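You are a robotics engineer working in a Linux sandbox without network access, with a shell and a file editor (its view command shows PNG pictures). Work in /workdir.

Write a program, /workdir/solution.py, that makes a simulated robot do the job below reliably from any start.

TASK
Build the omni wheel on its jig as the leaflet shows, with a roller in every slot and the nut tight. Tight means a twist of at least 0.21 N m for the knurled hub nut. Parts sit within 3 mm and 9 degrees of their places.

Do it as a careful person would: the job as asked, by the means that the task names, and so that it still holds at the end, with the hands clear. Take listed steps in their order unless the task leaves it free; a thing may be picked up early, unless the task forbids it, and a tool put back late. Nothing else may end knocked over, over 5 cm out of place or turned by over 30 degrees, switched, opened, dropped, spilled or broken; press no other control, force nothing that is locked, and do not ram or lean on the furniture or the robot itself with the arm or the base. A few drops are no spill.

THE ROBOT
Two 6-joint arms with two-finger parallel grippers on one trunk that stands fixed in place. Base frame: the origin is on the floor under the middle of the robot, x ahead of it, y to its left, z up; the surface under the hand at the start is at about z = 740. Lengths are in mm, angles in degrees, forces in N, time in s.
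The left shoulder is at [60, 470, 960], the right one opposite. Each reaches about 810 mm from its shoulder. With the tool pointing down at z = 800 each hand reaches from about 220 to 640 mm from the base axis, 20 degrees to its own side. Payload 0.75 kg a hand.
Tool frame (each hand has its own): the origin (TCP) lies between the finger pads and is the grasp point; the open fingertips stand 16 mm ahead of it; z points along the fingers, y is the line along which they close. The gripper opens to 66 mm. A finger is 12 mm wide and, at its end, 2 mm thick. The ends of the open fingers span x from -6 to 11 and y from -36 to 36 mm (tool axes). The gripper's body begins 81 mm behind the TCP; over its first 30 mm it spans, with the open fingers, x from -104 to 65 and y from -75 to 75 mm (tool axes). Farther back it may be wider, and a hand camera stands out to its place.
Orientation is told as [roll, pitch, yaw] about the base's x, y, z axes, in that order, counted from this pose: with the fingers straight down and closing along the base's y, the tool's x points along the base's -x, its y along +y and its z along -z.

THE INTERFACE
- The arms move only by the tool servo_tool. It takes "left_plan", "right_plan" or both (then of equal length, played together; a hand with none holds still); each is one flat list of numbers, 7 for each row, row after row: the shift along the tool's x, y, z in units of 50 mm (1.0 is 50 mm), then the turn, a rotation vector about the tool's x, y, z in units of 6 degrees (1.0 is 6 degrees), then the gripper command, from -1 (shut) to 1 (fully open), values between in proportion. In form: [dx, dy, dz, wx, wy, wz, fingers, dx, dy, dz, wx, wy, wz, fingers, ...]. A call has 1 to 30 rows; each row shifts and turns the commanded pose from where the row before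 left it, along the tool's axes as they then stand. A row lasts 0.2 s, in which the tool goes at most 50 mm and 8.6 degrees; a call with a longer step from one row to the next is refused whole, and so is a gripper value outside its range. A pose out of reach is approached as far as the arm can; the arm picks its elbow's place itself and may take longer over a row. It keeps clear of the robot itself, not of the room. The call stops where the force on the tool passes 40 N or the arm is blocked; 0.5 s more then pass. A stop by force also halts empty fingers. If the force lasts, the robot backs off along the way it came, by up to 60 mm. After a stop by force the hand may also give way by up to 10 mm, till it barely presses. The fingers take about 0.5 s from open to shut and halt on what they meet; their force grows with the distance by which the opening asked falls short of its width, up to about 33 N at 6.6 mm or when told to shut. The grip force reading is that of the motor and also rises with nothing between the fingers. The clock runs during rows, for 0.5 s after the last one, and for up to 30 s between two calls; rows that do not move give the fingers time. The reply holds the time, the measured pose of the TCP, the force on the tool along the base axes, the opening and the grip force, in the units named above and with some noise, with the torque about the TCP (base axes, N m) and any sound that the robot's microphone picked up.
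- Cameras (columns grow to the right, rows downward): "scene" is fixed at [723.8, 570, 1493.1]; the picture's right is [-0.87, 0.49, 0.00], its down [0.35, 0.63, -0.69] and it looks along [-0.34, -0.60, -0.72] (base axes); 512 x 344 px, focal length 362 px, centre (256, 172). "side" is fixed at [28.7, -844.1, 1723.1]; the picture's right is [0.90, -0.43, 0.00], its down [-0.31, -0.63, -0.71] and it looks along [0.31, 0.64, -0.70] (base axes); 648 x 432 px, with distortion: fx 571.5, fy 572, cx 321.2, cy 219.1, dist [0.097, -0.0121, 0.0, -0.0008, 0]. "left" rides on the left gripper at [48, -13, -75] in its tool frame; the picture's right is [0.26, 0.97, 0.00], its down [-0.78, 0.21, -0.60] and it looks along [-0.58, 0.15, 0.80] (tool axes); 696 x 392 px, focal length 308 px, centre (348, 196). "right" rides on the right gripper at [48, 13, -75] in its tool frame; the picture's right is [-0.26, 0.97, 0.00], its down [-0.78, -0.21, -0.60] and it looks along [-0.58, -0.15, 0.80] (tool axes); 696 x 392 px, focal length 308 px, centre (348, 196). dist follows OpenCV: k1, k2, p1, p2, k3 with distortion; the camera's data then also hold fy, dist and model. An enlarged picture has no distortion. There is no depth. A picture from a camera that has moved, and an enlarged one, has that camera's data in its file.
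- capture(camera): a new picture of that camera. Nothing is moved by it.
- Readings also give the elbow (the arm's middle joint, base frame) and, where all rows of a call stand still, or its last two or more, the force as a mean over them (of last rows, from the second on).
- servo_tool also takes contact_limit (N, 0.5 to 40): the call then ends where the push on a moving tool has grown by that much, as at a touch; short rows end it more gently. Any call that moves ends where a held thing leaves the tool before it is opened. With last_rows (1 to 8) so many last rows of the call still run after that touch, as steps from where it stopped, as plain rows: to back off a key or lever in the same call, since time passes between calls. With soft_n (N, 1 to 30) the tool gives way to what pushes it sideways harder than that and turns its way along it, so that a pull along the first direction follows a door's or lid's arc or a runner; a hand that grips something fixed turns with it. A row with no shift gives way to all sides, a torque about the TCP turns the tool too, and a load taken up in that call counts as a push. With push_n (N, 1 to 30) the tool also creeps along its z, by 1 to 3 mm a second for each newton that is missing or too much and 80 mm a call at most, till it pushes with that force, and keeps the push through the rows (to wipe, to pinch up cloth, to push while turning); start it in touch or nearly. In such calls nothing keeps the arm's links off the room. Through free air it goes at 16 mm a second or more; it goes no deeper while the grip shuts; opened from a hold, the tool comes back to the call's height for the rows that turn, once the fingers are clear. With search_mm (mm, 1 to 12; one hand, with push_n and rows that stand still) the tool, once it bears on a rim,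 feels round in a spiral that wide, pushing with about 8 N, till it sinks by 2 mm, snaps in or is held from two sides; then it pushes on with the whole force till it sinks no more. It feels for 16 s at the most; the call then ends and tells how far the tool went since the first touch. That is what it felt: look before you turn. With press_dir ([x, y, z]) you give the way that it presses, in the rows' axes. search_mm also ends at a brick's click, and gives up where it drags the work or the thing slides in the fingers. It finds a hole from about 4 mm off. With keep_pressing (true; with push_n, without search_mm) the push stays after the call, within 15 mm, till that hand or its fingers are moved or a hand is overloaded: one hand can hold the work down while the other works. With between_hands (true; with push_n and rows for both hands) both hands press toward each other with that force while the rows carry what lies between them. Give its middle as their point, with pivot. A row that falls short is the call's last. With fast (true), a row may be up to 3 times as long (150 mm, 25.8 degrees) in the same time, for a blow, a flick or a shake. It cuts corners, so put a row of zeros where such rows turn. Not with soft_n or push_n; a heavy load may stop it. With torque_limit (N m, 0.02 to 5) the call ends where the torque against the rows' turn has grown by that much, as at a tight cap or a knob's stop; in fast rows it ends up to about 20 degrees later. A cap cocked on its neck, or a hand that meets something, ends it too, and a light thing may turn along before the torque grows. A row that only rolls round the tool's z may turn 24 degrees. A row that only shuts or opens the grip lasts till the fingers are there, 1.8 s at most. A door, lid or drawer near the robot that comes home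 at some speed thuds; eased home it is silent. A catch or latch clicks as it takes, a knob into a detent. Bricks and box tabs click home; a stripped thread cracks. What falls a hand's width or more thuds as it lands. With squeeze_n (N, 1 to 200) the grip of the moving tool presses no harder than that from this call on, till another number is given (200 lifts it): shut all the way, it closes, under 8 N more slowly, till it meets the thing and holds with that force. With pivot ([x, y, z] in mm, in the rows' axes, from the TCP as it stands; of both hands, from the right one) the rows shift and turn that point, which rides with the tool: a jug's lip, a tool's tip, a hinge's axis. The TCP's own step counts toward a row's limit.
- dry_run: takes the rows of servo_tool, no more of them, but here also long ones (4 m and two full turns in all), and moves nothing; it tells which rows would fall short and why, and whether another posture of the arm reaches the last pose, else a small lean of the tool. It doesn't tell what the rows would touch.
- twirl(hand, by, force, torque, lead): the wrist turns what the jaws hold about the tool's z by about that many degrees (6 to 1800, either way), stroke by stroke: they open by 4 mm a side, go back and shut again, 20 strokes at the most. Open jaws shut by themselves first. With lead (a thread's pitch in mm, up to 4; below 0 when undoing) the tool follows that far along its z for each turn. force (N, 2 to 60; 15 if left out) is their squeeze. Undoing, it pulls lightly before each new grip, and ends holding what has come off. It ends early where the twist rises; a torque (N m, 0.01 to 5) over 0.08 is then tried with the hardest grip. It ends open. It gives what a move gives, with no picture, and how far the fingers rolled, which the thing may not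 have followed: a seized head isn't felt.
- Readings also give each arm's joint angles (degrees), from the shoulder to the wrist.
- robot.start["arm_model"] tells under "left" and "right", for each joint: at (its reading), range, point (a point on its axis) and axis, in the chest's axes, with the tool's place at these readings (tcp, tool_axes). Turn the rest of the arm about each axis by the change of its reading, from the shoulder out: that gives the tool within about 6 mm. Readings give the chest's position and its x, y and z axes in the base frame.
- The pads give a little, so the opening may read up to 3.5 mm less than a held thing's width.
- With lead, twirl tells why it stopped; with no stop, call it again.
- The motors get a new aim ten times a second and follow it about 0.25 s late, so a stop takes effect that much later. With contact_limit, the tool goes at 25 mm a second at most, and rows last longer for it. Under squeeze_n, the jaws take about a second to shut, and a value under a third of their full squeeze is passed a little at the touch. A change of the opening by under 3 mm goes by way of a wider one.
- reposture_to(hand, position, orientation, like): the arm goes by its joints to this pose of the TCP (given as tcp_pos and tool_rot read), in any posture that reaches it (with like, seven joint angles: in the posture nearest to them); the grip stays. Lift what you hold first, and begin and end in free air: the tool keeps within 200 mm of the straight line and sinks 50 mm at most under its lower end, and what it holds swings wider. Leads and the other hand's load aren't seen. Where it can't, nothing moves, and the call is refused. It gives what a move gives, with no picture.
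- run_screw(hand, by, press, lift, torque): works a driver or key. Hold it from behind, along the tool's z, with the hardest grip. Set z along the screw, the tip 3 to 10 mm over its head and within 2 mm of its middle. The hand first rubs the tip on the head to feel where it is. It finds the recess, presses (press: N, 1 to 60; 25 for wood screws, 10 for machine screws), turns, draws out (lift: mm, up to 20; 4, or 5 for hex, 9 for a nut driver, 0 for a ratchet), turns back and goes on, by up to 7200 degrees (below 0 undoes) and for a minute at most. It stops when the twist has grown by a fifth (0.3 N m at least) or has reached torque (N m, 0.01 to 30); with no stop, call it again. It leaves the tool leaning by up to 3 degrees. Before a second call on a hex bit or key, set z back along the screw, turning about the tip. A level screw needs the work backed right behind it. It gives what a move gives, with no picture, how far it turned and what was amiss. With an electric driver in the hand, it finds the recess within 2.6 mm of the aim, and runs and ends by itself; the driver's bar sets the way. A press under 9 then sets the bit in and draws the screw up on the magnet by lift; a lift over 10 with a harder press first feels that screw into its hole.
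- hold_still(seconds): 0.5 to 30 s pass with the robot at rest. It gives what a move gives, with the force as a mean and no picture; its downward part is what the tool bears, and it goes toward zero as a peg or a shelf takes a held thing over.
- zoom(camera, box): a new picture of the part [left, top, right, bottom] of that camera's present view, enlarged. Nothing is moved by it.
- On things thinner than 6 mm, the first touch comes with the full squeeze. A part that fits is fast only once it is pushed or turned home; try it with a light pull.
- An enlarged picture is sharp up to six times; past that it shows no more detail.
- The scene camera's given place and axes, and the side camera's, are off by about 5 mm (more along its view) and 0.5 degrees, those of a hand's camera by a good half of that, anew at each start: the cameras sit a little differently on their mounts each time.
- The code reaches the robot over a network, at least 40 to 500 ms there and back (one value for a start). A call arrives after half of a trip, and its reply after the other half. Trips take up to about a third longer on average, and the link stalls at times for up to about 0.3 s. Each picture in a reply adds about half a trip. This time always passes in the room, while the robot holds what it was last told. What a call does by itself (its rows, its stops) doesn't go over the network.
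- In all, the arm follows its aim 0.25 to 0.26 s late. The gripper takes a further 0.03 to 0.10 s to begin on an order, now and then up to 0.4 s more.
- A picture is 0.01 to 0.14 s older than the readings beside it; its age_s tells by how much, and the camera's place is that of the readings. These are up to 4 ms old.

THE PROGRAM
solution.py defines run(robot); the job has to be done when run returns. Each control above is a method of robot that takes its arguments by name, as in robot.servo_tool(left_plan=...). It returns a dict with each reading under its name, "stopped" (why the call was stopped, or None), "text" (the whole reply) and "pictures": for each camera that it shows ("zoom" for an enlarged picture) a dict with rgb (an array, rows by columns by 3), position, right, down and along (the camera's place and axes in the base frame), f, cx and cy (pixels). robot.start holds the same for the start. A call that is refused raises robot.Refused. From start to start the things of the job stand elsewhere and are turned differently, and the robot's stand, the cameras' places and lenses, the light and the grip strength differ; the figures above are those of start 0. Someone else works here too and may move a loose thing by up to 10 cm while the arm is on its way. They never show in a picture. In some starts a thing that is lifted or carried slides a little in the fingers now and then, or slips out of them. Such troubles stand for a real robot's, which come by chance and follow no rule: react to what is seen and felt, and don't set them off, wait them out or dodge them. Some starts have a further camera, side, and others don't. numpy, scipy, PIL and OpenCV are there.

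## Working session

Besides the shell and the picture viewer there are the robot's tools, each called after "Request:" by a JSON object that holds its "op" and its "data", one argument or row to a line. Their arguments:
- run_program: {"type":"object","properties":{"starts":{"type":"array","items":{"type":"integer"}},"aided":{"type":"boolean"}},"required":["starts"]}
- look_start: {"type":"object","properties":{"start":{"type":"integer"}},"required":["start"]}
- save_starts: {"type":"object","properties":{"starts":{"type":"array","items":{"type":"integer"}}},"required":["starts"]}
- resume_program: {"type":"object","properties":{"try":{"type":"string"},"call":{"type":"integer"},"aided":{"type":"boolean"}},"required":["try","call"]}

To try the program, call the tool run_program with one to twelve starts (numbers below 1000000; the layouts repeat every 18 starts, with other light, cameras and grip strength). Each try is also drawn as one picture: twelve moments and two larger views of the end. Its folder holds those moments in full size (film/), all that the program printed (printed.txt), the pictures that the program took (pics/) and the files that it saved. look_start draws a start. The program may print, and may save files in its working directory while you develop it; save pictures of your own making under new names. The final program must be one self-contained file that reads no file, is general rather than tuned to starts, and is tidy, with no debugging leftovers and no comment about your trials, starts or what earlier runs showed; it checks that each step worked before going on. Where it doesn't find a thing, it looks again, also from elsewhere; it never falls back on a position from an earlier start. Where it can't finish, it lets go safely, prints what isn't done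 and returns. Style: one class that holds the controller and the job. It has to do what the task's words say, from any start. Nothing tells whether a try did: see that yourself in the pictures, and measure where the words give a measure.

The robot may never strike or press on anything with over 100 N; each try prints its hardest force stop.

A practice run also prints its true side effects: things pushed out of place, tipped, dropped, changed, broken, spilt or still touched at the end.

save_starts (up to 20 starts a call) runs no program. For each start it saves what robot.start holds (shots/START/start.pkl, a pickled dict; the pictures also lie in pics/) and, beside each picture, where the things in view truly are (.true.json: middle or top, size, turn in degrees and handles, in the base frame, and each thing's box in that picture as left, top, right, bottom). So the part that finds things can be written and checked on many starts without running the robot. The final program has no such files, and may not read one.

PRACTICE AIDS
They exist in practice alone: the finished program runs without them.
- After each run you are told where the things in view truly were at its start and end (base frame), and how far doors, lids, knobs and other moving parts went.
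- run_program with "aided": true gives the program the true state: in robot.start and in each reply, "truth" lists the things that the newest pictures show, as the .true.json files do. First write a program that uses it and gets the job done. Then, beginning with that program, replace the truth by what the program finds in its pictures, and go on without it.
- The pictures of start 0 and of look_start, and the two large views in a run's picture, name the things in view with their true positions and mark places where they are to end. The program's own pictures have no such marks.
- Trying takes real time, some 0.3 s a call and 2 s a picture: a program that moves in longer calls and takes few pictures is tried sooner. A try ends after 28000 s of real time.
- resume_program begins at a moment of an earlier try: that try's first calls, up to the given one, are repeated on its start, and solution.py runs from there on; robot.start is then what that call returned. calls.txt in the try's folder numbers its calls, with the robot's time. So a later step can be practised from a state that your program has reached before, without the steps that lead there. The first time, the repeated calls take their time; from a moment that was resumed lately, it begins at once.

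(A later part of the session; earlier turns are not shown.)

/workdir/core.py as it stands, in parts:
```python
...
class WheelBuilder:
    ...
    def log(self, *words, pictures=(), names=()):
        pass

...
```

Request:
{"op": "run_program", "data": {
  "starts": [11,12,14,17,21,22,24,25,26,28,47,50],
  "aided": true
}}

```text
start 11: the program ran to its end; ended at 86 s after 36 calls; force stops 0; side effects: none; picture: runs/024_start11/film.png
truly, at the start (base frame, mm): hexagon hub middle [471.0, -8.0, 773.0], turned -94.0 degrees; slotted plate middle [630.0, 174.0, 748.0], turned -75.0 degrees; spoked plate middle [593.0, -164.0, 750.0], turned -72.0 degrees; clamp collar middle [416.0, 133.0, 744.0], turned -60.0 degrees; rubber roller middle [379.0, 310.0, 756.0], turned -100.0 degrees; rubber roller middle [371.0, 263.0, 756.0], turned -100.0 degrees; rubber roller middle [363.0, 215.0, 756.0], turned -100.0 degrees; rubber roller middle [434.0, 301.0, 756.0], turned -100.0 degrees; rubber roller middle [426.0, 253.0, 756.0], turned -100.0 degrees; rubber roller middle [418.0, 206.0, 756.0], turned -100.0 degrees; rubber roller middle [392.0, -204.0, 756.0], turned -94.0 degrees; rubber roller middle [389.0, -252.0, 756.0], turned -94.0 degrees; rubber roller middle [385.0, -300.0, 756.0], turned -94.0 degrees; rubber roller middle [448.0, -208.0, 756.0], turned -94.0 degrees; rubber roller middle [445.0, -256.0, 756.0], turned -94.0 degrees; rubber roller middle [441.0, -304.0, 756.0], turned -94.0 degrees
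truly, at the end (base frame, mm): hexagon hub middle [471.0, -8.0, 773.0], turned -94.0 degrees; slotted plate middle [630.0, 174.0, 748.0], turned -75.0 degrees; spoked plate middle [593.0, -164.0, 750.0], turned -72.0 degrees; clamp collar middle [416.0, 133.0, 744.0], turned -60.0 degrees; rubber roller middle [379.0, 310.0, 756.0], turned -100.0 degrees; rubber roller middle [371.0, 263.0, 756.0], turned -100.0 degrees; rubber roller middle [363.0, 215.0, 756.0], turned -100.0 degrees; rubber roller middle [434.0, 301.0, 756.0], turned -100.0 degrees; rubber roller middle [426.0, 253.0, 756.0], turned -100.0 degrees; rubber roller middle [418.0, 206.0, 756.0], turned -100.0 degrees; rubber roller middle [392.0, -204.0, 756.0], turned -94.0 degrees; rubber roller middle [389.0, -252.0, 756.0], turned -94.0 degrees; rubber roller middle [385.0, -300.0, 756.0], turned -94.0 degrees; rubber roller middle [448.0, -208.0, 756.0], turned -94.0 degrees; rubber roller middle [445.0, -256.0, 756.0], turned -94.0 degrees; rubber roller middle [441.0, -304.0, 756.0], turned -94.0 degrees
Setback: no hub is to be had
Setback: no hub is to be had
Setback: no hub is to be had
Setback: no hub is to be had
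Setback: no hub is to be had
Setback: no hub is to be had
Setback: no hub is to be had
Setback: no hub is to be had
Not done: mounting the hub, mounting the slotted plate, mounting the roller at 0 degrees, mounting the roller at -30 degrees, mounting the roller at -60 degrees, mounting the roller at -90 degrees, mounting the roller at 30 degrees, mounting the roller at 60 degrees, mounting the roller at 90 degrees, mounting the roller at 120 degrees, mounting the roller at 150 degrees, mounting the roller at 240 degrees, mounting the roller at 210 degrees, mounting the roller at 180 degrees, mounting the spoked plate, mounting the collar, mounting the nut, tightening the nut on a wheel that stands true
real 151

start 12: the program ran to its end; ended at 1349 s after 626 calls; force stops 0; side effects: none; picture: runs/024_start12/film.png
truly, at the start (base frame, mm): hexagon hub middle [493.0, -124.0, 773.0], turned -81.0 degrees; slotted plate middle [634.0, 215.0, 748.0], turned -78.0 degrees; spoked plate middle [637.0, -223.0, 750.0], turned -93.0 degrees; clamp collar middle [444.0, 124.0, 744.0], turned -52.0 degrees; rubber roller middle [454.0, 332.0, 756.0], turned -94.0 degrees; rubber roller middle [451.0, 284.0, 756.0], turned -94.0 degrees; rubber roller middle [448.0, 236.0, 756.0], turned -94.0 degrees; rubber roller middle [510.0, 328.0, 756.0], turned -94.0 degrees; rubber roller middle [507.0, 280.0, 756.0], turned -94.0 degrees; rubber roller middle [504.0, 233.0, 756.0], turned -94.0 degrees; rubber roller middle [379.0, -225.0, 756.0], turned -94.0 degrees; rubber roller middle [375.0, -273.0, 756.0], turned -94.0 degrees; rubber roller middle [372.0, -321.0, 756.0], turned -94.0 degrees; rubber roller middle [435.0, -230.0, 756.0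], turned -94.0 degrees; rubber roller middle [431.0, -278.0, 756.0], turned -94.0 degrees; rubber roller middle [427.0, -325.0, 756.0], turned -94.0 degrees
truly, at the end (base frame, mm): hexagon hub middle [565.0, 0.0, 782.0], turned -33.0 degrees; slotted plate middle [565.0, 0.0, 767.0], turned -90.0 degrees; spoked plate middle [565.0, 0.0, 785.0], turned -60.0 degrees; clamp collar middle [565.0, 0.0, 799.0], turned -153.0 degrees; rubber roller middle [617.0, 0.0, 771.0], turned -90.0 degrees; rubber roller middle [610.0, 26.0, 771.0], turned -60.0 degrees; rubber roller middle [591.0, 45.0, 771.0], turned -30.0 degrees; rubber roller middle [565.0, 51.0, 771.0], turned -180.0 degrees; rubber roller middle [539.0, 44.0, 771.0], turned -150.0 degrees; rubber roller middle [520.0, 25.0, 771.0], turned 60.0 degrees; rubber roller middle [539.0, -46.0, 771.0], turned 150.0 degrees; rubber roller middle [591.0, -45.0, 771.0], turned -150.0 degrees; rubber roller middle [610.0, -26.0, 771.0], turned -119.0 degrees; rubber roller middle [513.0, 0.0, 771.0], turned -90.0 degrees; rubber roller middle [520.0, -26.0, 771.0], turned 120.0 degrees; rubber roller middle [565.0, -52.0, 771.0], turned -1.0 degrees
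The wheel is built and its nut is tight.
real 2774

start 14: the program ran to its end; ended at 2204 s after 1051 calls; force stops 0; side effects: none; picture: runs/024_start14/film.png
truly, at the start (base frame, mm): hexagon hub middle [542.0, -199.0, 773.0], turned -100.0 degrees; slotted plate middle [600.0, 229.0, 748.0], turned -70.0 degrees; spoked plate middle [640.0, -140.0, 750.0], turned -88.0 degrees; clamp collar middle [445.0, 140.0, 744.0], turned -58.0 degrees; rubber roller middle [415.0, 325.0, 756.0], turned -91.0 degrees; rubber roller middle [414.0, 277.0, 756.0], turned -91.0 degrees; rubber roller middle [413.0, 229.0, 756.0], turned -91.0 degrees; rubber roller middle [471.0, 324.0, 756.0], turned -91.0 degrees; rubber roller middle [470.0, 276.0, 756.0], turned -91.0 degrees; rubber roller middle [469.0, 228.0, 756.0], turned -91.0 degrees; rubber roller middle [376.0, -226.0, 756.0], turned -67.0 degrees; rubber roller middle [395.0, -271.0, 756.0], turned -67.0 degrees; rubber roller middle [414.0, -315.0, 756.0], turned -67.0 degrees; rubber roller middle [428.0, -205.0, 756.0], turned -67.0 degrees; rubber roller middle [447.0, -249.0, 756.0], turned -67.0 degrees; rubber roller middle [465.0, -293.0, 756.0], turned -67.0 degrees
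truly, at the end (base frame, mm): hexagon hub middle [565.0, 0.0, 782.0], turned -34.0 degrees; slotted plate middle [565.0, 0.0, 767.0], turned -39.0 degrees; spoked plate middle [566.0, 0.0, 785.0], turned -99.0 degrees; clamp collar middle [566.0, 0.0, 799.0], turned -58.0 degrees; rubber roller middle [613.0, 19.0, 771.0], turned -69.0 degrees; rubber roller middle [598.0, 41.0, 771.0], turned -39.0 degrees; rubber roller middle [574.0, 52.0, 771.0], turned -9.0 degrees; rubber roller middle [547.0, 48.0, 771.0], turned -159.0 degrees; rubber roller middle [525.0, 33.0, 771.0], turned 51.0 degrees; rubber roller middle [514.0, 8.0, 771.0], turned 81.0 degrees; rubber roller middle [583.0, -48.0, 771.0], turned -159.0 degrees; rubber roller middle [605.0, -33.0, 771.0], turned 51.0 degrees; rubber roller middle [616.0, -8.0, 771.0], turned 81.0 degrees; rubber roller middle [517.0, -19.0, 771.0], turned 110.0 degrees; rubber roller middle [533.0, -41.0, 771.0], turned -39.0 degrees; rubber roller middle [557.0, -51.0, 771.0], turned 171.0 degrees
Setback: the fingers slip on the nut before it is felt to be tight
Setback: the fingers slip on the nut before it is felt to be tight
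Setback: the fingers slip on the nut before it is felt to be tight
Setback: the fingers slip on the nut before it is felt to be tight
Setback: the fingers slip on the nut before it is felt to be tight
Setback: the fingers slip on the nut before it is felt to be tight
Setback: the fingers slip on the nut before it is felt to be tight
Setback: the fingers slip on the nut before it is felt to be tight
Not done: tightening the nut on a wheel that stands true
real 4283

start 17: the program ran to its end; ended at 1375 s after 684 calls; force stops 0; side effects: none; picture: runs/024_start17/film.png
truly, at the start (base frame, mm): hexagon hub middle [518.0, -186.0, 773.0], turned -44.0 degrees; slotted plate middle [637.0, 141.0, 748.0], turned -96.0 degrees; spoked plate middle [636.0, -168.0, 750.0], turned -94.0 degrees; clamp collar middle [516.0, 95.0, 744.0], turned -117.0 degrees; rubber roller middle [406.0, 346.0, 756.0], turned -91.0 degrees; rubber roller middle [405.0, 298.0, 756.0], turned -91.0 degrees; rubber roller middle [405.0, 250.0, 756.0], turned -91.0 degrees; rubber roller middle [462.0, 345.0, 756.0], turned -91.0 degrees; rubber roller middle [461.0, 297.0, 756.0], turned -91.0 degrees; rubber roller middle [461.0, 249.0, 756.0], turned -91.0 degrees; rubber roller middle [377.0, -237.0, 756.0], turned -82.0 degrees; rubber roller middle [384.0, -284.0, 756.0], turned -82.0 degrees; rubber roller middle [391.0, -332.0, 756.0], turned -82.0 degrees; rubber roller middle [433.0, -229.0, 756.0], turned -82.0 degrees; rubber roller middle [439.0, -277.0, 756.0], turned -82.0 degrees; rubber roller middle [446.0, -324.0, 756.0], turned -82.0 degrees
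truly, at the end (base frame, mm): hexagon hub middle [565.0, 0.0, 782.0], turned 27.0 degrees; slotted plate middle [565.0, 0.0, 767.0], turned -90.0 degrees; spoked plate middle [565.0, -1.0, 785.0], turned -59.0 degrees; clamp collar middle [566.0, 0.0, 799.0], turned -94.0 degrees; rubber roller middle [610.0, 25.0, 771.0], turned 121.0 degrees; rubber roller middle [591.0, 45.0, 771.0], turned -30.0 degrees; rubber roller middle [565.0, 51.0, 771.0], turned 180.0 degrees; rubber roller middle [539.0, 44.0, 771.0], turned -150.0 degrees; rubber roller middle [519.0, 26.0, 771.0], turned -120.0 degrees; rubber roller middle [513.0, 0.0, 771.0], turned -90.0 degrees; rubber roller middle [591.0, -44.0, 771.0], turned -150.0 degrees; rubber roller middle [610.0, -25.0, 771.0], turned -120.0 degrees; rubber roller middle [617.0, 0.0, 771.0], turned 91.0 degrees; rubber roller middle [520.0, -26.0, 771.0], turned -59.0 degrees; rubber roller middle [540.0, -45.0, 771.0], turned 150.0 degrees; rubber roller middle [566.0, -52.0, 771.0], turned 180.0 degrees
The wheel is built and its nut is tight.
real 2862

start 21: the program ran to its end; ended at 1246 s after 655 calls; force stops 0; side effects: none; picture: runs/024_start21/film.png
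truly, at the start (base frame, mm): hexagon hub middle [396.0, -118.0, 773.0], turned -99.0 degrees; slotted plate middle [639.0, 201.0, 748.0], turned -103.0 degrees; spoked plate middle [613.0, -157.0, 750.0], turned -93.0 degrees; clamp collar middle [372.0, -3.0, 744.0], turned -57.0 degrees; rubber roller middle [399.0, 305.0, 756.0], turned -64.0 degrees; rubber roller middle [420.0, 261.0, 756.0], turned -64.0 degrees; rubber roller middle [441.0, 218.0, 756.0], turned -64.0 degrees; rubber roller middle [449.0, 329.0, 756.0], turned -64.0 degrees; rubber roller middle [470.0, 286.0, 756.0], turned -64.0 degrees; rubber roller middle [491.0, 242.0, 756.0], turned -64.0 degrees; rubber roller middle [442.0, -206.0, 756.0], turned -89.0 degrees; rubber roller middle [443.0, -254.0, 756.0], turned -89.0 degrees; rubber roller middle [443.0, -302.0, 756.0], turned -89.0 degrees; rubber roller middle [498.0, -205.0, 756.0], turned -89.0 degrees; rubber roller middle [499.0, -253.0, 756.0], turned -89.0 degrees; rubber roller middle [499.0, -301.0, 756.0], turned -89.0 degrees
truly, at the end (base frame, mm): hexagon hub middle [565.0, 0.0, 782.0], turned -33.0 degrees; slotted plate middle [565.0, 0.0, 767.0], turned -149.0 degrees; spoked plate middle [565.0, 0.0, 785.0], turned -119.0 degrees; clamp collar middle [566.0, 0.0, 799.0], turned -165.0 degrees; rubber roller middle [609.0, 27.0, 771.0], turned -59.0 degrees; rubber roller middle [564.0, 52.0, 771.0], turned -179.0 degrees; rubber roller middle [520.0, 25.0, 771.0], turned 61.0 degrees; rubber roller middle [590.0, 45.0, 771.0], turned -29.0 degrees; rubber roller middle [538.0, 44.0, 771.0], turned -150.0 degrees; rubber roller middle [514.0, 0.0, 771.0], turned -89.0 degrees; rubber roller middle [592.0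, -44.0, 771.0], turned -149.0 degrees; rubber roller middle [610.0, -25.0, 771.0], turned -119.0 degrees; rubber roller middle [617.0, 1.0, 771.0], turned -89.0 degrees; rubber roller middle [520.0, -26.0, 771.0], turned -60.0 degrees; rubber roller middle [540.0, -45.0, 771.0], turned 151.0 degrees; rubber roller middle [566.0, -51.0, 771.0], turned -179.0 degrees
The wheel is built and its nut is tight.
real 2820

start 22: the program ran to its end; ended at 1297 s after 656 calls; force stops 0; side effects: none; picture: runs/024_start22/film.png
truly, at the start (base frame, mm): hexagon hub middle [375.0, -81.0, 773.0], turned -106.0 degrees; slotted plate middle [637.0, 164.0, 748.0], turned -72.0 degrees; spoked plate middle [644.0, -205.0, 750.0], turned -95.0 degrees; clamp collar middle [482.0, 130.0, 744.0], turned -118.0 degrees; rubber roller middle [400.0, 323.0, 756.0], turned -58.0 degrees; rubber roller middle [425.0, 282.0, 756.0], turned -58.0 degrees; rubber roller middle [451.0, 241.0, 756.0], turned -58.0 degrees; rubber roller middle [447.0, 353.0, 756.0], turned -58.0 degrees; rubber roller middle [473.0, 312.0, 756.0], turned -58.0 degrees; rubber roller middle [498.0, 271.0, 756.0], turned -58.0 degrees; rubber roller middle [474.0, -220.0, 756.0], turned -111.0 degrees; rubber roller middle [457.0, -265.0, 756.0], turned -111.0 degrees; rubber roller middle [439.0, -309.0, 756.0], turned -111.0 degrees; rubber roller middle [526.0, -240.0, 756.0], turned -111.0 degrees; rubber roller middle [509.0, -285.0, 756.0], turned -111.0 degrees; rubber roller middle [491.0, -330.0, 756.0], turned -111.0 degrees
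truly, at the end (base frame, mm): hexagon hub middle [565.0, 0.0, 782.0], turned 149.0 degrees; slotted plate middle [565.0, 0.0, 767.0], turned -88.0 degrees; spoked plate middle [565.0, 1.0, 785.0], turned -87.0 degrees; clamp collar middle [565.0, 0.0, 799.0], turned -53.0 degrees; rubber roller middle [609.0, 28.0, 771.0], turned -58.0 degrees; rubber roller middle [563.0, 52.0, 771.0], turned -177.0 degrees; rubber roller middle [520.0, 25.0, 771.0], turned 62.0 degrees; rubber roller middle [589.0, 46.0, 771.0], turned -28.0 degrees; rubber roller middle [538.0, 44.0, 771.0], turned -148.0 degrees; rubber roller middle [514.0, -2.0, 771.0], turned -88.0 degrees; rubber roller middle [567.0, -51.0, 771.0], turned -178.0 degrees; rubber roller middle [611.0, -24.0, 771.0], turned -118.0 degrees; rubber roller middle [616.0, 2.0, 771.0], turned -88.0 degrees; rubber roller middle [522.0, -27.0, 771.0], turned 122.0 degrees; rubber roller middle [541.0, -46.0, 771.0], turned -28.0 degrees; rubber roller middle [592.0, -43.0, 771.0], turned -148.0 degrees
The wheel is built and its nut is tight.
real 2824

start 24: the program ran to its end; ended at 1453 s after 647 calls; force stops 0; side effects: none; picture: runs/024_start24/film.png
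truly, at the start (base frame, mm): hexagon hub middle [510.0, -132.0, 773.0], turned -113.0 degrees; slotted plate middle [626.0, 216.0, 748.0], turned -97.0 degrees; spoked plate middle [660.0, -147.0, 750.0], turned -90.0 degrees; clamp collar middle [434.0, 138.0, 744.0], turned -86.0 degrees; rubber roller middle [380.0, 310.0, 756.0], turned -53.0 degrees; rubber roller middle [409.0, 272.0, 756.0], turned -53.0 degrees; rubber roller middle [438.0, 233.0, 756.0], turned -53.0 degrees; rubber roller middle [425.0, 344.0, 756.0], turned -53.0 degrees; rubber roller middle [454.0, 305.0, 756.0], turned -53.0 degrees; rubber roller middle [483.0, 267.0, 756.0], turned -53.0 degrees; rubber roller middle [427.0, -239.0, 756.0], turned -104.0 degrees; rubber roller middle [415.0, -286.0, 756.0], turned -104.0 degrees; rubber roller middle [403.0, -332.0, 756.0], turned -104.0 degrees; rubber roller middle [481.0, -253.0, 756.0], turned -104.0 degrees; rubber roller middle [469.0, -299.0, 756.0], turned -104.0 degrees; rubber roller middle [458.0, -346.0, 756.0], turned -104.0 degrees
truly, at the end (base frame, mm): hexagon hub middle [565.0, 0.0, 782.0], turned 148.0 degrees; slotted plate middle [565.0, 0.0, 767.0], turned -149.0 degrees; spoked plate middle [565.0, 0.0, 785.0], turned -89.0 degrees; clamp collar middle [565.0, 0.0, 799.0], turned 164.0 degrees; rubber roller middle [609.0, 27.0, 771.0], turned 121.0 degrees; rubber roller middle [564.0, 51.0, 771.0], turned -178.0 degrees; rubber roller middle [520.0, 25.0, 771.0], turned 61.0 degrees; rubber roller middle [590.0, 45.0, 771.0], turned -28.0 degrees; rubber roller middle [539.0, 44.0, 771.0], turned -149.0 degrees; rubber roller middle [513.0, -2.0, 771.0], turned -89.0 degrees; rubber roller middle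 [566.0, -52.0, 771.0], turned 1.0 degrees; rubber roller middle [610.0, -25.0, 771.0], turned -117.0 degrees; rubber roller middle [616.0, 1.0, 771.0], turned -89.0 degrees; rubber roller middle [521.0, -27.0, 771.0], turned -59.0 degrees; rubber roller middle [540.0, -46.0, 771.0], turned -29.0 degrees; rubber roller middle [592.0, -45.0, 771.0], turned -148.0 degrees
The wheel is built and its nut is tight.
real 2961

start 25: the program ran to its end; ended at 1227 s after 651 calls; force stops 0; side effects: none; picture: runs/024_start25/film.png
truly, at the start (base frame, mm): hexagon hub middle [531.0, -91.0, 773.0], turned -44.0 degrees; slotted plate middle [638.0, 171.0, 748.0], turned -95.0 degrees; spoked plate middle [650.0, -163.0, 750.0], turned -110.0 degrees; clamp collar middle [372.0, -2.0, 744.0], turned -97.0 degrees; rubber roller middle [410.0, 315.0, 756.0], turned -93.0 degrees; rubber roller middle [408.0, 267.0, 756.0], turned -93.0 degrees; rubber roller middle [405.0, 219.0, 756.0], turned -93.0 degrees; rubber roller middle [466.0, 313.0, 756.0], turned -93.0 degrees; rubber roller middle [464.0, 265.0, 756.0], turned -93.0 degrees; rubber roller middle [461.0, 217.0, 756.0], turned -93.0 degrees; rubber roller middle [416.0, -237.0, 756.0], turned -106.0 degrees; rubber roller middle [403.0, -283.0, 756.0], turned -106.0 degrees; rubber roller middle [390.0, -330.0, 756.0], turned -106.0 degrees; rubber roller middle [470.0, -252.0, 756.0], turned -106.0 degrees; rubber roller middle [457.0, -299.0, 756.0], turned -106.0 degrees; rubber roller middle [444.0, -345.0, 756.0], turned -106.0 degrees
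truly, at the end (base frame, mm): hexagon hub middle [565.0, 0.0, 782.0], turned -94.0 degrees; slotted plate middle [565.0, 0.0, 767.0], turned -91.0 degrees; spoked plate middle [565.0, -1.0, 785.0], turned -61.0 degrees; clamp collar middle [564.0, 0.0, 799.0], turned -156.0 degrees; rubber roller middle [610.0, 25.0, 771.0], turned 119.0 degrees; rubber roller middle [591.0, 45.0, 771.0], turned -31.0 degrees; rubber roller middle [566.0, 52.0, 771.0], turned 0.0 degrees; rubber roller middle [540.0, 45.0, 771.0], turned -150.0 degrees; rubber roller middle [521.0, 26.0, 771.0], turned -121.0 degrees; rubber roller middle [514.0, 0.0, 771.0], turned -91.0 degrees; rubber roller middle [564.0, -53.0, 771.0], turned -1.0 degrees; rubber roller middle [609.0, -26.0, 771.0], turned -121.0 degrees; rubber roller middle [616.0, 0.0, 771.0], turned 89.0 degrees; rubber roller middle [520.0, -26.0, 771.0], turned -61.0 degrees; rubber roller middle [539.0, -45.0, 771.0], turned 149.0 degrees; rubber roller middle [590.0, -45.0, 771.0], turned -151.0 degrees
The wheel is built and its nut is tight.
real 2838

start 26: the program ran to its end; ended at 1408 s after 769 calls; force stops 0; side effects: none; picture: runs/024_start26/film.png
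truly, at the start (base frame, mm): hexagon hub middle [423.0, -103.0, 773.0], turned -89.0 degrees; slotted plate middle [632.0, 188.0, 748.0], turned -82.0 degrees; spoked plate middle [620.0, -157.0, 750.0], turned -80.0 degrees; clamp collar middle [498.0, 119.0, 744.0], turned -90.0 degrees; rubber roller middle [462.0, 313.0, 756.0], turned -95.0 degrees; rubber roller middle [458.0, 265.0, 756.0], turned -95.0 degrees; rubber roller middle [454.0, 217.0, 756.0], turned -95.0 degrees; rubber roller middle [518.0, 308.0, 756.0], turned -95.0 degrees; rubber roller middle [514.0, 260.0, 756.0], turned -95.0 degrees; rubber roller middle [510.0, 213.0, 756.0], turned -95.0 degrees; rubber roller middle [385.0, -241.0, 756.0], turned -76.0 degrees; rubber roller middle [396.0, -288.0, 756.0], turned -76.0 degrees; rubber roller middle [407.0, -334.0, 756.0], turned -76.0 degrees; rubber roller middle [439.0, -228.0, 756.0], turned -76.0 degrees; rubber roller middle [450.0, -275.0, 756.0], turned -76.0 degrees; rubber roller middle [462.0, -321.0, 756.0], turned -76.0 degrees
truly, at the end (base frame, mm): hexagon hub middle [565.0, 0.0, 782.0], turned 152.0 degrees; slotted plate middle [565.0, 0.0, 767.0], turned -89.0 degrees; spoked plate middle [565.0, 0.0, 785.0], turned -59.0 degrees; clamp collar middle [565.0, 0.0, 799.0], turned 103.0 degrees; rubber roller middle [609.0, 27.0, 771.0], turned -59.0 degrees; rubber roller middle [591.0, 46.0, 771.0], turned -30.0 degrees; rubber roller middle [565.0, 51.0, 771.0], turned 1.0 degrees; rubber roller middle [539.0, 44.0, 771.0], turned 31.0 degrees; rubber roller middle [520.0, 25.0, 771.0], turned 59.0 degrees; rubber roller middle [513.0, -1.0, 771.0], turned -90.0 degrees; rubber roller middle [521.0, -27.0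, 771.0], turned -59.0 degrees; rubber roller middle [610.0, -26.0, 771.0], turned -120.0 degrees; rubber roller middle [616.0, 1.0, 771.0], turned 91.0 degrees; rubber roller middle [540.0, -46.0, 771.0], turned -29.0 degrees; rubber roller middle [566.0, -53.0, 771.0], turned -179.0 degrees; rubber roller middle [591.0, -45.0, 771.0], turned -148.0 degrees
Setback: the roller does not go in
Setback: the fingers slip on the nut before it is felt to be tight
The wheel is built and its nut is tight.
real 3014

start 28: the program ran to its end; ended at 1248 s after 661 calls; force stops 0; side effects: none; picture: runs/024_start28/film.png
truly, at the start (base frame, mm): hexagon hub middle [416.0, -57.0, 773.0], turned -105.0 degrees; slotted plate middle [621.0, 194.0, 748.0], turned -81.0 degrees; spoked plate middle [531.0, -173.0, 750.0], turned -101.0 degrees; clamp collar middle [468.0, 28.0, 744.0], turned -80.0 degrees; rubber roller middle [416.0, 321.0, 756.0], turned -98.0 degrees; rubber roller middle [409.0, 273.0, 756.0], turned -98.0 degrees; rubber roller middle [403.0, 226.0, 756.0], turned -98.0 degrees; rubber roller middle [471.0, 314.0, 756.0], turned -98.0 degrees; rubber roller middle [465.0, 266.0, 756.0], turned -98.0 degrees; rubber roller middle [458.0, 218.0, 756.0], turned -98.0 degrees; rubber roller middle [339.0, -196.0, 756.0], turned -92.0 degrees; rubber roller middle [337.0, -244.0, 756.0], turned -92.0 degrees; rubber roller middle [336.0, -292.0, 756.0], turned -92.0 degrees; rubber roller middle [395.0, -198.0, 756.0], turned -92.0 degrees; rubber roller middle [393.0, -246.0, 756.0], turned -92.0 degrees; rubber roller middle [392.0, -293.0, 756.0], turned -92.0 degrees
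truly, at the end (base frame, mm): hexagon hub middle [565.0, 0.0, 782.0], turned -34.0 degrees; slotted plate middle [565.0, 0.0, 767.0], turned -153.0 degrees; spoked plate middle [565.0, -1.0, 785.0], turned -33.0 degrees; clamp collar middle [565.0, -1.0, 799.0], turned -74.0 degrees; rubber roller middle [611.0, 22.0, 771.0], turned -64.0 degrees; rubber roller middle [593.0, 43.0, 771.0], turned -33.0 degrees; rubber roller middle [567.0, 51.0, 771.0], turned -3.0 degrees; rubber roller middle [541.0, 45.0, 771.0], turned -153.0 degrees; rubber roller middle [521.0, 28.0, 771.0], turned 57.0 degrees; rubber roller middle [512.0, 2.0, 771.0], turned 87.0 degrees; rubber roller middle [561.0, -52.0, 771.0], turned -4.0 degrees; rubber roller middle [608.0, -29.0, 771.0], turned -124.0 degrees; rubber roller middle [616.0, -4.0, 771.0], turned 87.0 degrees; rubber roller middle [518.0, -24.0, 771.0], turned -63.0 degrees; rubber roller middle [536.0, -44.0, 771.0], turned 147.0 degrees; rubber roller middle [588.0, -47.0, 771.0], turned -154.0 degrees
Setback: the slotted plate is no longer where it was
The wheel is built and its nut is tight.
real 2712

start 47: the program ran to its end; ended at 83 s after 36 calls; force stops 0; side effects: none; picture: runs/024_start47/film.png
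truly, at the start (base frame, mm): hexagon hub middle [471.0, -8.0, 773.0], turned -94.0 degrees; slotted plate middle [630.0, 174.0, 748.0], turned -75.0 degrees; spoked plate middle [593.0, -164.0, 750.0], turned -72.0 degrees; clamp collar middle [416.0, 133.0, 744.0], turned -60.0 degrees; rubber roller middle [379.0, 310.0, 756.0], turned -100.0 degrees; rubber roller middle [371.0, 262.0, 756.0], turned -100.0 degrees; rubber roller middle [363.0, 215.0, 756.0], turned -100.0 degrees; rubber roller middle [434.0, 300.0, 756.0], turned -100.0 degrees; rubber roller middle [426.0, 253.0, 756.0], turned -100.0 degrees; rubber roller middle [418.0, 206.0, 756.0], turned -100.0 degrees; rubber roller middle [392.0, -204.0, 756.0], turned -94.0 degrees; rubber roller middle [389.0, -252.0, 756.0], turned -94.0 degrees; rubber roller middle [385.0, -300.0, 756.0], turned -94.0 degrees; rubber roller middle [448.0, -208.0, 756.0], turned -94.0 degrees; rubber roller middle [444.0, -256.0, 756.0], turned -94.0 degrees; rubber roller middle [441.0, -304.0, 756.0], turned -94.0 degrees
truly, at the end (base frame, mm): hexagon hub middle [471.0, -8.0, 773.0], turned -94.0 degrees; slotted plate middle [630.0, 174.0, 748.0], turned -75.0 degrees; spoked plate middle [593.0, -164.0, 750.0], turned -72.0 degrees; clamp collar middle [416.0, 133.0, 744.0], turned -60.0 degrees; rubber roller middle [379.0, 310.0, 756.0], turned -100.0 degrees; rubber roller middle [371.0, 262.0, 756.0], turned -100.0 degrees; rubber roller middle [363.0, 215.0, 756.0], turned -100.0 degrees; rubber roller middle [434.0, 300.0, 756.0], turned -100.0 degrees; rubber roller middle [426.0, 253.0, 756.0], turned -100.0 degrees; rubber roller middle [418.0, 206.0, 756.0], turned -100.0 degrees; rubber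 roller middle [392.0, -204.0, 756.0], turned -94.0 degrees; rubber roller middle [389.0, -252.0, 756.0], turned -94.0 degrees; rubber roller middle [385.0, -300.0, 756.0], turned -94.0 degrees; rubber roller middle [448.0, -208.0, 756.0], turned -94.0 degrees; rubber roller middle [444.0, -256.0, 756.0], turned -94.0 degrees; rubber roller middle [441.0, -304.0, 756.0], turned -94.0 degrees
Setback: no hub is to be had
Setback: no hub is to be had
Setback: no hub is to be had
Setback: no hub is to be had
Setback: no hub is to be had
Setback: no hub is to be had
Setback: no hub is to be had
Setback: no hub is to be had
Not done: mounting the hub, mounting the slotted plate, mounting the roller at 0 degrees, mounting the roller at -30 degrees, mounting the roller at -60 degrees, mounting the roller at -90 degrees, mounting the roller at 30 degrees, mounting the roller at 60 degrees, mounting the roller at 90 degrees, mounting the roller at 120 degrees, mounting the roller at 150 degrees, mounting the roller at 240 degrees, mounting the roller at 210 degrees, mounting the roller at 180 degrees, mounting the spoked plate, mounting the collar, mounting the nut, tightening the nut on a wheel that stands true
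real 167

start 50: the program ran to its end; ended at 1254 s after 670 calls; force stops 0; side effects: none; picture: runs/024_start50/film.png
truly, at the start (base frame, mm): hexagon hub middle [542.0, -199.0, 773.0], turned -100.0 degrees; slotted plate middle [600.0, 229.0, 748.0], turned -70.0 degrees; spoked plate middle [640.0, -140.0, 750.0], turned -88.0 degrees; clamp collar middle [445.0, 140.0, 744.0], turned -58.0 degrees; rubber roller middle [415.0, 325.0, 756.0], turned -91.0 degrees; rubber roller middle [414.0, 277.0, 756.0], turned -91.0 degrees; rubber roller middle [413.0, 229.0, 756.0], turned -91.0 degrees; rubber roller middle [471.0, 324.0, 756.0], turned -91.0 degrees; rubber roller middle [470.0, 276.0, 756.0], turned -91.0 degrees; rubber roller middle [469.0, 228.0, 756.0], turned -91.0 degrees; rubber roller middle [376.0, -226.0, 756.0], turned -67.0 degrees; rubber roller middle [395.0, -271.0, 756.0], turned -67.0 degrees; rubber roller middle [414.0, -315.0, 756.0], turned -67.0 degrees; rubber roller middle [428.0, -205.0, 756.0], turned -67.0 degrees; rubber roller middle [447.0, -249.0, 756.0], turned -67.0 degrees; rubber roller middle [465.0, -293.0, 756.0], turned -67.0 degrees
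truly, at the end (base frame, mm): hexagon hub middle [565.0, 0.0, 782.0], turned -33.0 degrees; slotted plate middle [565.0, 0.0, 767.0], turned -31.0 degrees; spoked plate middle [565.0, 0.0, 785.0], turned -60.0 degrees; clamp collar middle [565.0, 0.0, 799.0], turned 44.0 degrees; rubber roller middle [610.0, 25.0, 771.0], turned -61.0 degrees; rubber roller middle [592.0, 45.0, 771.0], turned -31.0 degrees; rubber roller middle [566.0, 51.0, 771.0], turned -1.0 degrees; rubber roller middle [540.0, 45.0, 771.0], turned 30.0 degrees; rubber roller middle [521.0, 27.0, 771.0], turned 59.0 degrees; rubber roller middle [514.0, 1.0, 771.0], turned -91.0 degrees; rubber roller middle [590.0, -45.0, 771.0], turned -151.0 degrees; rubber roller middle [609.0, -27.0, 771.0], turned -121.0 degrees; rubber roller middle [616.0, 0.0, 771.0], turned 89.0 degrees; rubber roller middle [520.0, -25.0, 771.0], turned 119.0 degrees; rubber roller middle [538.0, -44.0, 771.0], turned -32.0 degrees; rubber roller middle [564.0, -52.0, 771.0], turned -1.0 degrees
Setback: the roller is no longer where it was
Setback: the roller is no longer where it was
The wheel is built and its nut is tight.
real 2875
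```

```bash
cd /workdir; grep -vE "roller" runs/024_start11/log.txt | cut -c1-160 | head -24; echo; grep -E " (turn|nut|checkpoint|SETBACK) " runs/024_start14/log.txt | tail -n +45 | cut -c1-210 | head -60
```

```text
5 recognise jig [560.00 -12.00] 0.41 0.73 0.24
5 recognise spoked plate [570.00 -162.00] 0.67 1.00 0.87
5 recognise hub [758.00 64.00] 0.18 1.00 0.65
5 recognise hub [736.00 -134.00] 0.28 1.00 0.68
5 recognise hub [730.00 -222.00] 0.56 1.00 0.83
5 recognise collar [432.00 130.00] 0.94 1.00 0.83
5 recognise nut [436.00 -82.00] 0.94 1.00 0.96
7 recognise hub [745.55 -220.66] 0.45 1.00 0.75
9 recognise hub [744.37 -219.53] 0.43 1.00 0.72
9 recognise jig [582.00 -10.00] 0.91 0.83 0.26
9 recognise slotted plate [628.00 166.00] 0.62 0.96 0.79
11 refine {jig:0.76}
20 refine {jig:0.69}
20 checkpoint hub
20 SETBACK no hub is to be had
22 checkpoint hub
22 SETBACK no hub is to be had
24 checkpoint hub
24 SETBACK no hub is to be had
26 checkpoint hub
26 SETBACK no hub is to be had
28 checkpoint hub
28 SETBACK no hub is to be had
30 checkpoint hub

568 turn 82.00 lim 0.30 got 82.17 e [0.84 -0.42 1.29] M 0.23 F [-8.90 -13.10 3.10] w 28.80 20.20   H(1,0,783 y-3 t2) L(1,0,767 y-4 t2) P(1,0,785 y-4 t2)
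571 nut 56.59 56.63 0.81 -3.49 [0.01 -0.21 0.42 -0.14 -0.21 0.19]
576 turn 82.00 lim 0.30 got 82.00 e [0.18 -0.31 1.75] M 0.20 F [-8.70 -12.70 4.20] w 29.10 20.00   H(0,0,783 y-4 t1) L(0,0,767 y-4 t1) P(1,0,785 y-4 t1)
579 nut 56.35 56.36 0.82 -3.95 [-0.03 -0.16 0.42 -0.13 -0.20 0.28]
584 turn 82.00 lim 0.30 got 82.10 e [-0.99 -0.14 0.65] M 0.20 F [-8.60 -11.90 2.20] w 28.40 19.80   H(1,0,783 y-4 t1) L(0,0,767 y-4 t1) P(1,0,785 y-4 t1)
587 nut 56.08 56.10 0.83 -3.84 [-0.07 -0.10 0.42 -0.12 -0.16 0.45]
591 turn 82.00 lim 0.30 got 82.31 e [-0.43 -0.14 0.68] M 0.18 F [-9.60 -13.40 3.50] w 28.70 19.90   H(0,0,782 y-4 t0) L(0,0,767 y-4 t0) P(0,0,785 y-4 t0)
594 nut 55.82 55.78 0.84 -4.26 [-0.08 -0.09 0.42 -0.07 -0.14 0.57]
594 checkpoint near
599 turn -11.26 lim 0.30 got -11.13 e [0.40 0.68 0.56] M -0.06 F [-9.30 -6.80 2.60] w 31.60 12.90   H(0,0,782 y1 t0) L(0,0,767 y6 t0) P(0,1,786 y7 t1)
602 nut 55.78 55.79 0.73 7.01 [-0.06 0.01 0.42 -0.10 -0.11 0.77]
605 turn 82.00 lim 0.30 got 82.17 e [0.18 -0.57 1.35] M 0.11 F [-1.00 -1.30 2.20] w 29.20 19.70   H(1,0,783 y-3 t1) L(0,0,767 y2 t1) P(1,0,785 y3 t1)
608 nut 55.79 55.45 0.81 3.32 [-0.07 0.02 0.41 -0.05 -0.08 0.45]
615 turn 82.00 lim 0.30 got 81.19 e [-1.31 0.10 0.82] M 0.24 F [-7.30 -13.20 3.60] w 28.60 19.90   H(0,0,783 y-4 t0) L(0,0,767 y1 t0) P(0,0,785 y2 t0)
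618 nut 55.45 55.23 0.82 2.61 [-0.07 0.05 0.41 -0.01 -0.08 0.46]
622 turn 82.00 lim 0.30 got 81.58 e [-0.82 0.07 0.76] M 0.17 F [-5.10 -7.30 3.50] w 28.50 20.10   H(0,0,782 y-4 t0) L(0,0,767 y1 t0) P(0,0,785 y2 t0)
625 nut 55.23 54.95 0.82 2.43 [-0.07 0.07 0.41 0.03 -0.08 0.56]
629 turn 82.00 lim 0.30 got 81.94 e [-0.83 -0.34 1.21] M 0.24 F [-7.70 -12.40 4.20] w 29.00 19.60   H(0,0,783 y-4 t1) L(0,0,767 y1 t1) P(0,1,785 y1 t1)
632 nut 54.95 54.67 0.77 1.47 [-0.05 0.11 0.41 0.06 -0.07 0.56]
637 turn 82.00 lim 0.30 got 82.17 e [1.45 -0.46 1.54] M 0.21 F [-7.80 -11.70 4.50] w 28.60 20.50   H(0,0,783 y-4 t0) L(0,0,767 y1 t0) P(1,0,785 y1 t0)
640 nut 54.67 54.38 0.80 1.18 [-0.03 0.10 0.40 0.11 -0.04 0.62]
644 turn 82.00 lim 0.30 got 82.05 e [2.18 -0.69 1.90] M 0.38 F [-5.30 -9.90 2.60] w 28.40 20.30   H(0,0,783 y-4 t1) L(0,0,767 y0 t1) P(0,0,785 y0 t1)
647 nut 54.38 54.27 0.83 1.08 [-0.03 0.12 0.40 0.13 -0.05 0.76]
651 turn 45.00 lim 0.28 got 45.68 e [1.58 -0.08 1.01] M 0.25 F [-5.60 -7.90 2.20] w 28.50 19.90   H(0,0,783 y-4 t0) L(0,0,767 y-1 t0) P(0,0,785 y0 t0)
654 nut 54.27 54.38 0.83 0.04 [-0.03 0.16 0.40 0.09 -0.07 0.57]
660 turn 45.00 lim 0.26 got 45.95 e [0.85 -0.61 1.20] M 0.21 F [-6.20 -8.70 2.60] w 28.50 19.80   H(0,0,783 y-4 t1) L(0,0,767 y-1 t1) P(0,0,785 y0 t1)
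663 nut 54.38 54.38 0.82 0.12 [-0.04 0.20 0.40 0.06 -0.07 0.52]
668 turn 45.00 lim 0.24 got 45.41 e [1.14 -0.73 1.40] M 0.15 F [-6.30 -9.90 3.70] w 28.90 20.20   H(0,0,783 y-4 t1) L(0,0,767 y-1 t1) P(0,0,785 y-1 t1)
671 nut 54.38 54.40 0.84 -0.32 [-0.04 0.23 0.40 0.06 -0.07 0.32]
675 turn 45.00 lim 0.22 got 45.20 e [0.58 -0.70 0.47] M 0.12 F [-6.20 -8.50 3.20] w 28.80 19.90   H(0,0,783 y-4 t1) L(0,0,767 y-1 t1) P(0,0,785 y-1 t1)
678 nut 54.40 54.40 0.83 -0.54 [-0.05 0.26 0.40 0.07 -0.07 0.16]
678 SETBACK the fingers slip on the nut before it is felt to be tight
684 nut 54.40 54.25 0.78 -0.59 [-0.07 0.27 0.39 0.11 -0.04 0.29]
686 checkpoint near
690 turn 82.00 lim 0.30 got 83.07 e [7.32 -3.00 5.70] M 0.06 F [-3.10 -5.20 3.00] w 24.80 20.00   H(-4,-2,786 y0 t7) L(-2,-1,771 y2 t7) P(-4,-1,789 y3 t7)
693 nut 54.25 54.22 0.81 2.50 [-0.16 0.31 0.39 0.08 -0.12 0.80]
698 turn 45.00 lim 0.28 got 45.66 e [0.38 -0.63 1.07] M 0.11 F [-5.40 -7.40 3.10] w 29.10 19.90   H(0,0,783 y-4 t0) L(0,0,767 y-2 t0) P(0,0,785 y-2 t0)
701 nut 54.22 54.38 0.82 -1.34 [-0.13 0.33 0.40 0.09 -0.06 0.33]
705 turn 45.00 lim 0.26 got 45.72 e [1.11 -0.79 1.00] M 0.19 F [-5.80 -8.80 2.90] w 29.00 19.80   H(0,0,783 y-4 t1) L(0,0,767 y-2 t1) P(0,0,785 y-2 t1)
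708 nut 54.38 54.38 0.83 -1.52 [-0.12 0.36 0.40 0.10 -0.04 0.40]
712 turn 45.00 lim 0.24 got 45.93 e [0.74 -1.15 0.68] M 0.23 F [-6.40 -9.50 2.60] w 29.10 19.90   H(0,0,783 y-4 t0) L(0,0,767 y-2 t0) P(0,0,785 y-2 t0)
715 nut 54.38 54.41 0.81 -1.83 [-0.12 0.39 0.40 0.11 -0.03 0.33]
719 turn 45.00 lim 0.22 got 46.09 e [4.49 -1.54 2.09] M 0.21 F [-0.70 -1.30 0.60] w 28.50 20.30   H(-1,-1,783 y-4 t2) L(0,-1,768 y-3 t2) P(0,-1,786 y-3 t2)
722 nut 54.41 54.38 0.82 -1.17 [-0.12 0.43 0.40 0.10 -0.01 0.37]
722 SETBACK the fingers slip on the nut before it is felt to be tight
728 nut 54.38 54.25 0.81 -1.19 [-0.15 0.45 0.39 0.15 0.02 0.49]
729 checkpoint near
732 turn -8.19 lim 0.30 got -7.75 e [0.24 -0.51 0.21] M -0.15 F [-11.90 -8.40 4.00] w 31.70 13.30   H(0,0,783 y4 t1) L(0,0,767 y5 t1) P(1,1,785 y5 t1)
735 nut 54.25 54.34 0.84 4.93 [-0.12 0.42 0.39 0.19 0.03 0.70]
739 turn 82.00 lim 0.30 got 83.15 e [5.94 -2.90 3.74] M 0.08 F [-6.00 -10.00 3.70] w 26.70 20.30   H(-3,-1,786 y-3 t6) L(-1,-1,770 y-2 t6) P(-2,-1,788 y-2 t6)
742 nut 54.34 54.15 0.84 -0.57 [-0.16 0.43 0.38 0.20 0.01 0.94]
745 turn 82.00 lim 0.30 got 81.90 e [1.32 -0.72 0.63] M 0.34 F [-5.80 -11.80 1.90] w 28.40 20.00   H(0,0,783 y-4 t1) L(0,0,767 y-4 t1) P(0,0,785 y-4 t1)
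748 nut 54.15 54.22 0.81 -2.86 [-0.16 0.42 0.39 0.25 0.02 0.76]
753 turn 45.00 lim 0.28 got 45.00 e [0.46 -0.75 0.53] M 0.29 F [-7.90 -10.20 4.30] w 29.00 20.00   H(0,0,783 y-4 t0) L(0,0,767 y-4 t0) P(1,0,785 y-4 t0)
756 nut 54.22 54.30 0.80 -3.40 [-0.17 0.42 0.39 0.24 0.00 0.70]
761 turn 45.00 lim 0.26 got 44.83 e [0.05 -0.42 1.13] M 0.30 F [-6.20 -9.70 3.10] w 29.10 19.40   H(0,0,782 y-4 t0) L(0,0,767 y-4 t0) P(0,0,785 y-4 t0)
764 nut 54.30 54.34 0.81 -3.88 [-0.17 0.44 0.39 0.22 -0.00 0.75]
768 turn 45.00 lim 0.24 got 45.08 e [0.93 -0.75 1.14] M 0.27 F [-6.60 -8.80 4.20] w 28.90 19.70   H(0,0,783 y-4 t0) L(0,0,767 y-5 t0) P(1,0,785 y-5 t0)
771 nut 54.34 54.37 0.82 -4.11 [-0.17 0.46 0.40 0.21 -0.00 0.67]
775 turn 45.00 lim 0.22 got 45.34 e [0.27 -0.75 0.71] M 0.28 F [-6.70 -9.40 4.10] w 29.20 20.50   H(0,0,783 y-4 t0) L(0,0,767 y-5 t0) P(0,0,785 y-5 t0)
```

```bash
cd /workdir && cat > /tmp/n.py <<'E'
import glob,sys,re,numpy as np
for d in sorted(glob.glob(f'/workdir/runs/{sys.argv[1]}_*')):
    L=open(d+'/log.txt').read().split('\n');near=False;free=[];out=[];F=[];g=0
    for l in L:
        w=l.replace('[',' ').replace(']',' ').split()
        if len(w)<2: continue
        if w[1]=='checkpoint' and w[2]=='near': near=True;out.append('|')
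        if w[1]=='turn':
            a,lim,got,M=float(w[2]),float(w[4]),float(w[6]),float(w[12]);f=np.array(w[14:17],float)
            t=max([int(x) for x in re.findall(r' t(\d+)\)',l)] or [0])
            if not near: free.append(M);F.append(np.linalg.norm(f));g=float(w[19])
            elif a>0: out.append(f"{lim:.2f}"[1:]+(f'S{got:.0f}' if 'STOP' in l else f'm{M*100:.0f}')+(f'T{t}' if t>3 else ''))
            else: out.append(f'<{a:.0f}>')
        if w[1]=='nut' and near: out[-1]+=f'@{float(w[3])-50:.2f}'
    if free: print(d[-7:],f'grip {g} F {np.median(F):.0f} Mfree {np.median(free):.2f} n{len(free)}',' '.join(out[:18]))
E
python3 /tmp/n.py 024
```

```text
start12 grip 27.2 F 14 Mfree 0.19 n22 | <-10>@6.09 .30m22@5.76 .30m21@5.48 .30m19@5.23 .30m21@5.07 .30m35@4.92 .30S55@4.78 .30S8@4.75
start14 grip 19.9 F 15 Mfree 0.21 n21 | <-11>@5.79 .30m11@5.45 .30m24@5.23 .30m17@4.95 .30m24@4.67 .30m21@4.38 .30m38@4.27 .28m25@4.38 .26m21@4.38 .24m15@4.40 .22m12@4.40@4.25 | .30m6T7@4.22 .28m11@4.38 .26m19@4.38 .24m23@4.41 .22m21@4.38@4.25
start17 grip 28.9 F 14 Mfree 0.22 n22 | <-11>@5.92@5.89 .30m27@5.75 .30m24@5.47 .30m20@5.22 .30m23@4.87 .30m33@4.71 .30S72@4.58 .30S33@4.54
start21 grip 28.0 F 13 Mfree 0.19 n22 | <-10>@5.82 .30m18@5.73 .28m15@5.55 .28m14@5.39 .28m14@5.23 .28m9@5.05 .28m18@4.92 .28m17@4.78 .28m22@4.69 .28m26@4.61 .26S9@4.52 .26S5@4.48
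start22 grip 27.3 F 13 Mfree 0.20 n23 | <-11>@5.92 .30m19@5.65 .30m22@5.44 .30m27@5.14 .30m26@5.00 .28S44@5.01 .28m30@4.97 .26m26@4.95 .24m17@4.98 .22S19@4.87
start24 grip 33.0 F 14 Mfree 0.18 n22 | <-10>@6.15 .30m15@5.72 .30m16@5.46 .30m18@5.17 .30m29@5.01 .30S73@4.96 .30S1@4.79
start25 grip 20.9 F 14 Mfree 0.18 n22 | <-13>@6.06 .30m8@5.85 .30m21@5.59 .30m22@5.33 .30m25@5.06 .30m19@4.81 .30m32@4.69 .28m29@4.58 .28m26@4.56 .26m32@4.54 .24S9@4.50 .24S9@4.46
start26 grip 26.5 F 14 Mfree 0.18 n21 | .30m25@5.60 .30m21@5.37 .30m23@5.08 .30m22@4.78 .30m31@4.55 .30S46@4.44 .30m18@4.51 .28m16@4.50 .26m14@4.51 .24m16@4.52 .22m14@4.53@4.49 | <-11>@4.55 .30m11T7@4.38 .30m44@4.38 .28S3@4.49 .28S6@4.51
start28 grip 33.0 F 13 Mfree 0.18 n22 | .30m19@5.72 .30m24@5.45 .30m21@5.18 .30m40@5.06 .28S25@4.87 .28S6@4.82
start50 grip 22.9 F 15 Mfree 0.18 n20 | <-10>@6.00 .30m22@5.74 .30m-9@5.50 .30m14@5.20 .30m16@4.89 .30m31@4.60 .30S81@4.53 .30m30@4.52 .28S8@4.46
```

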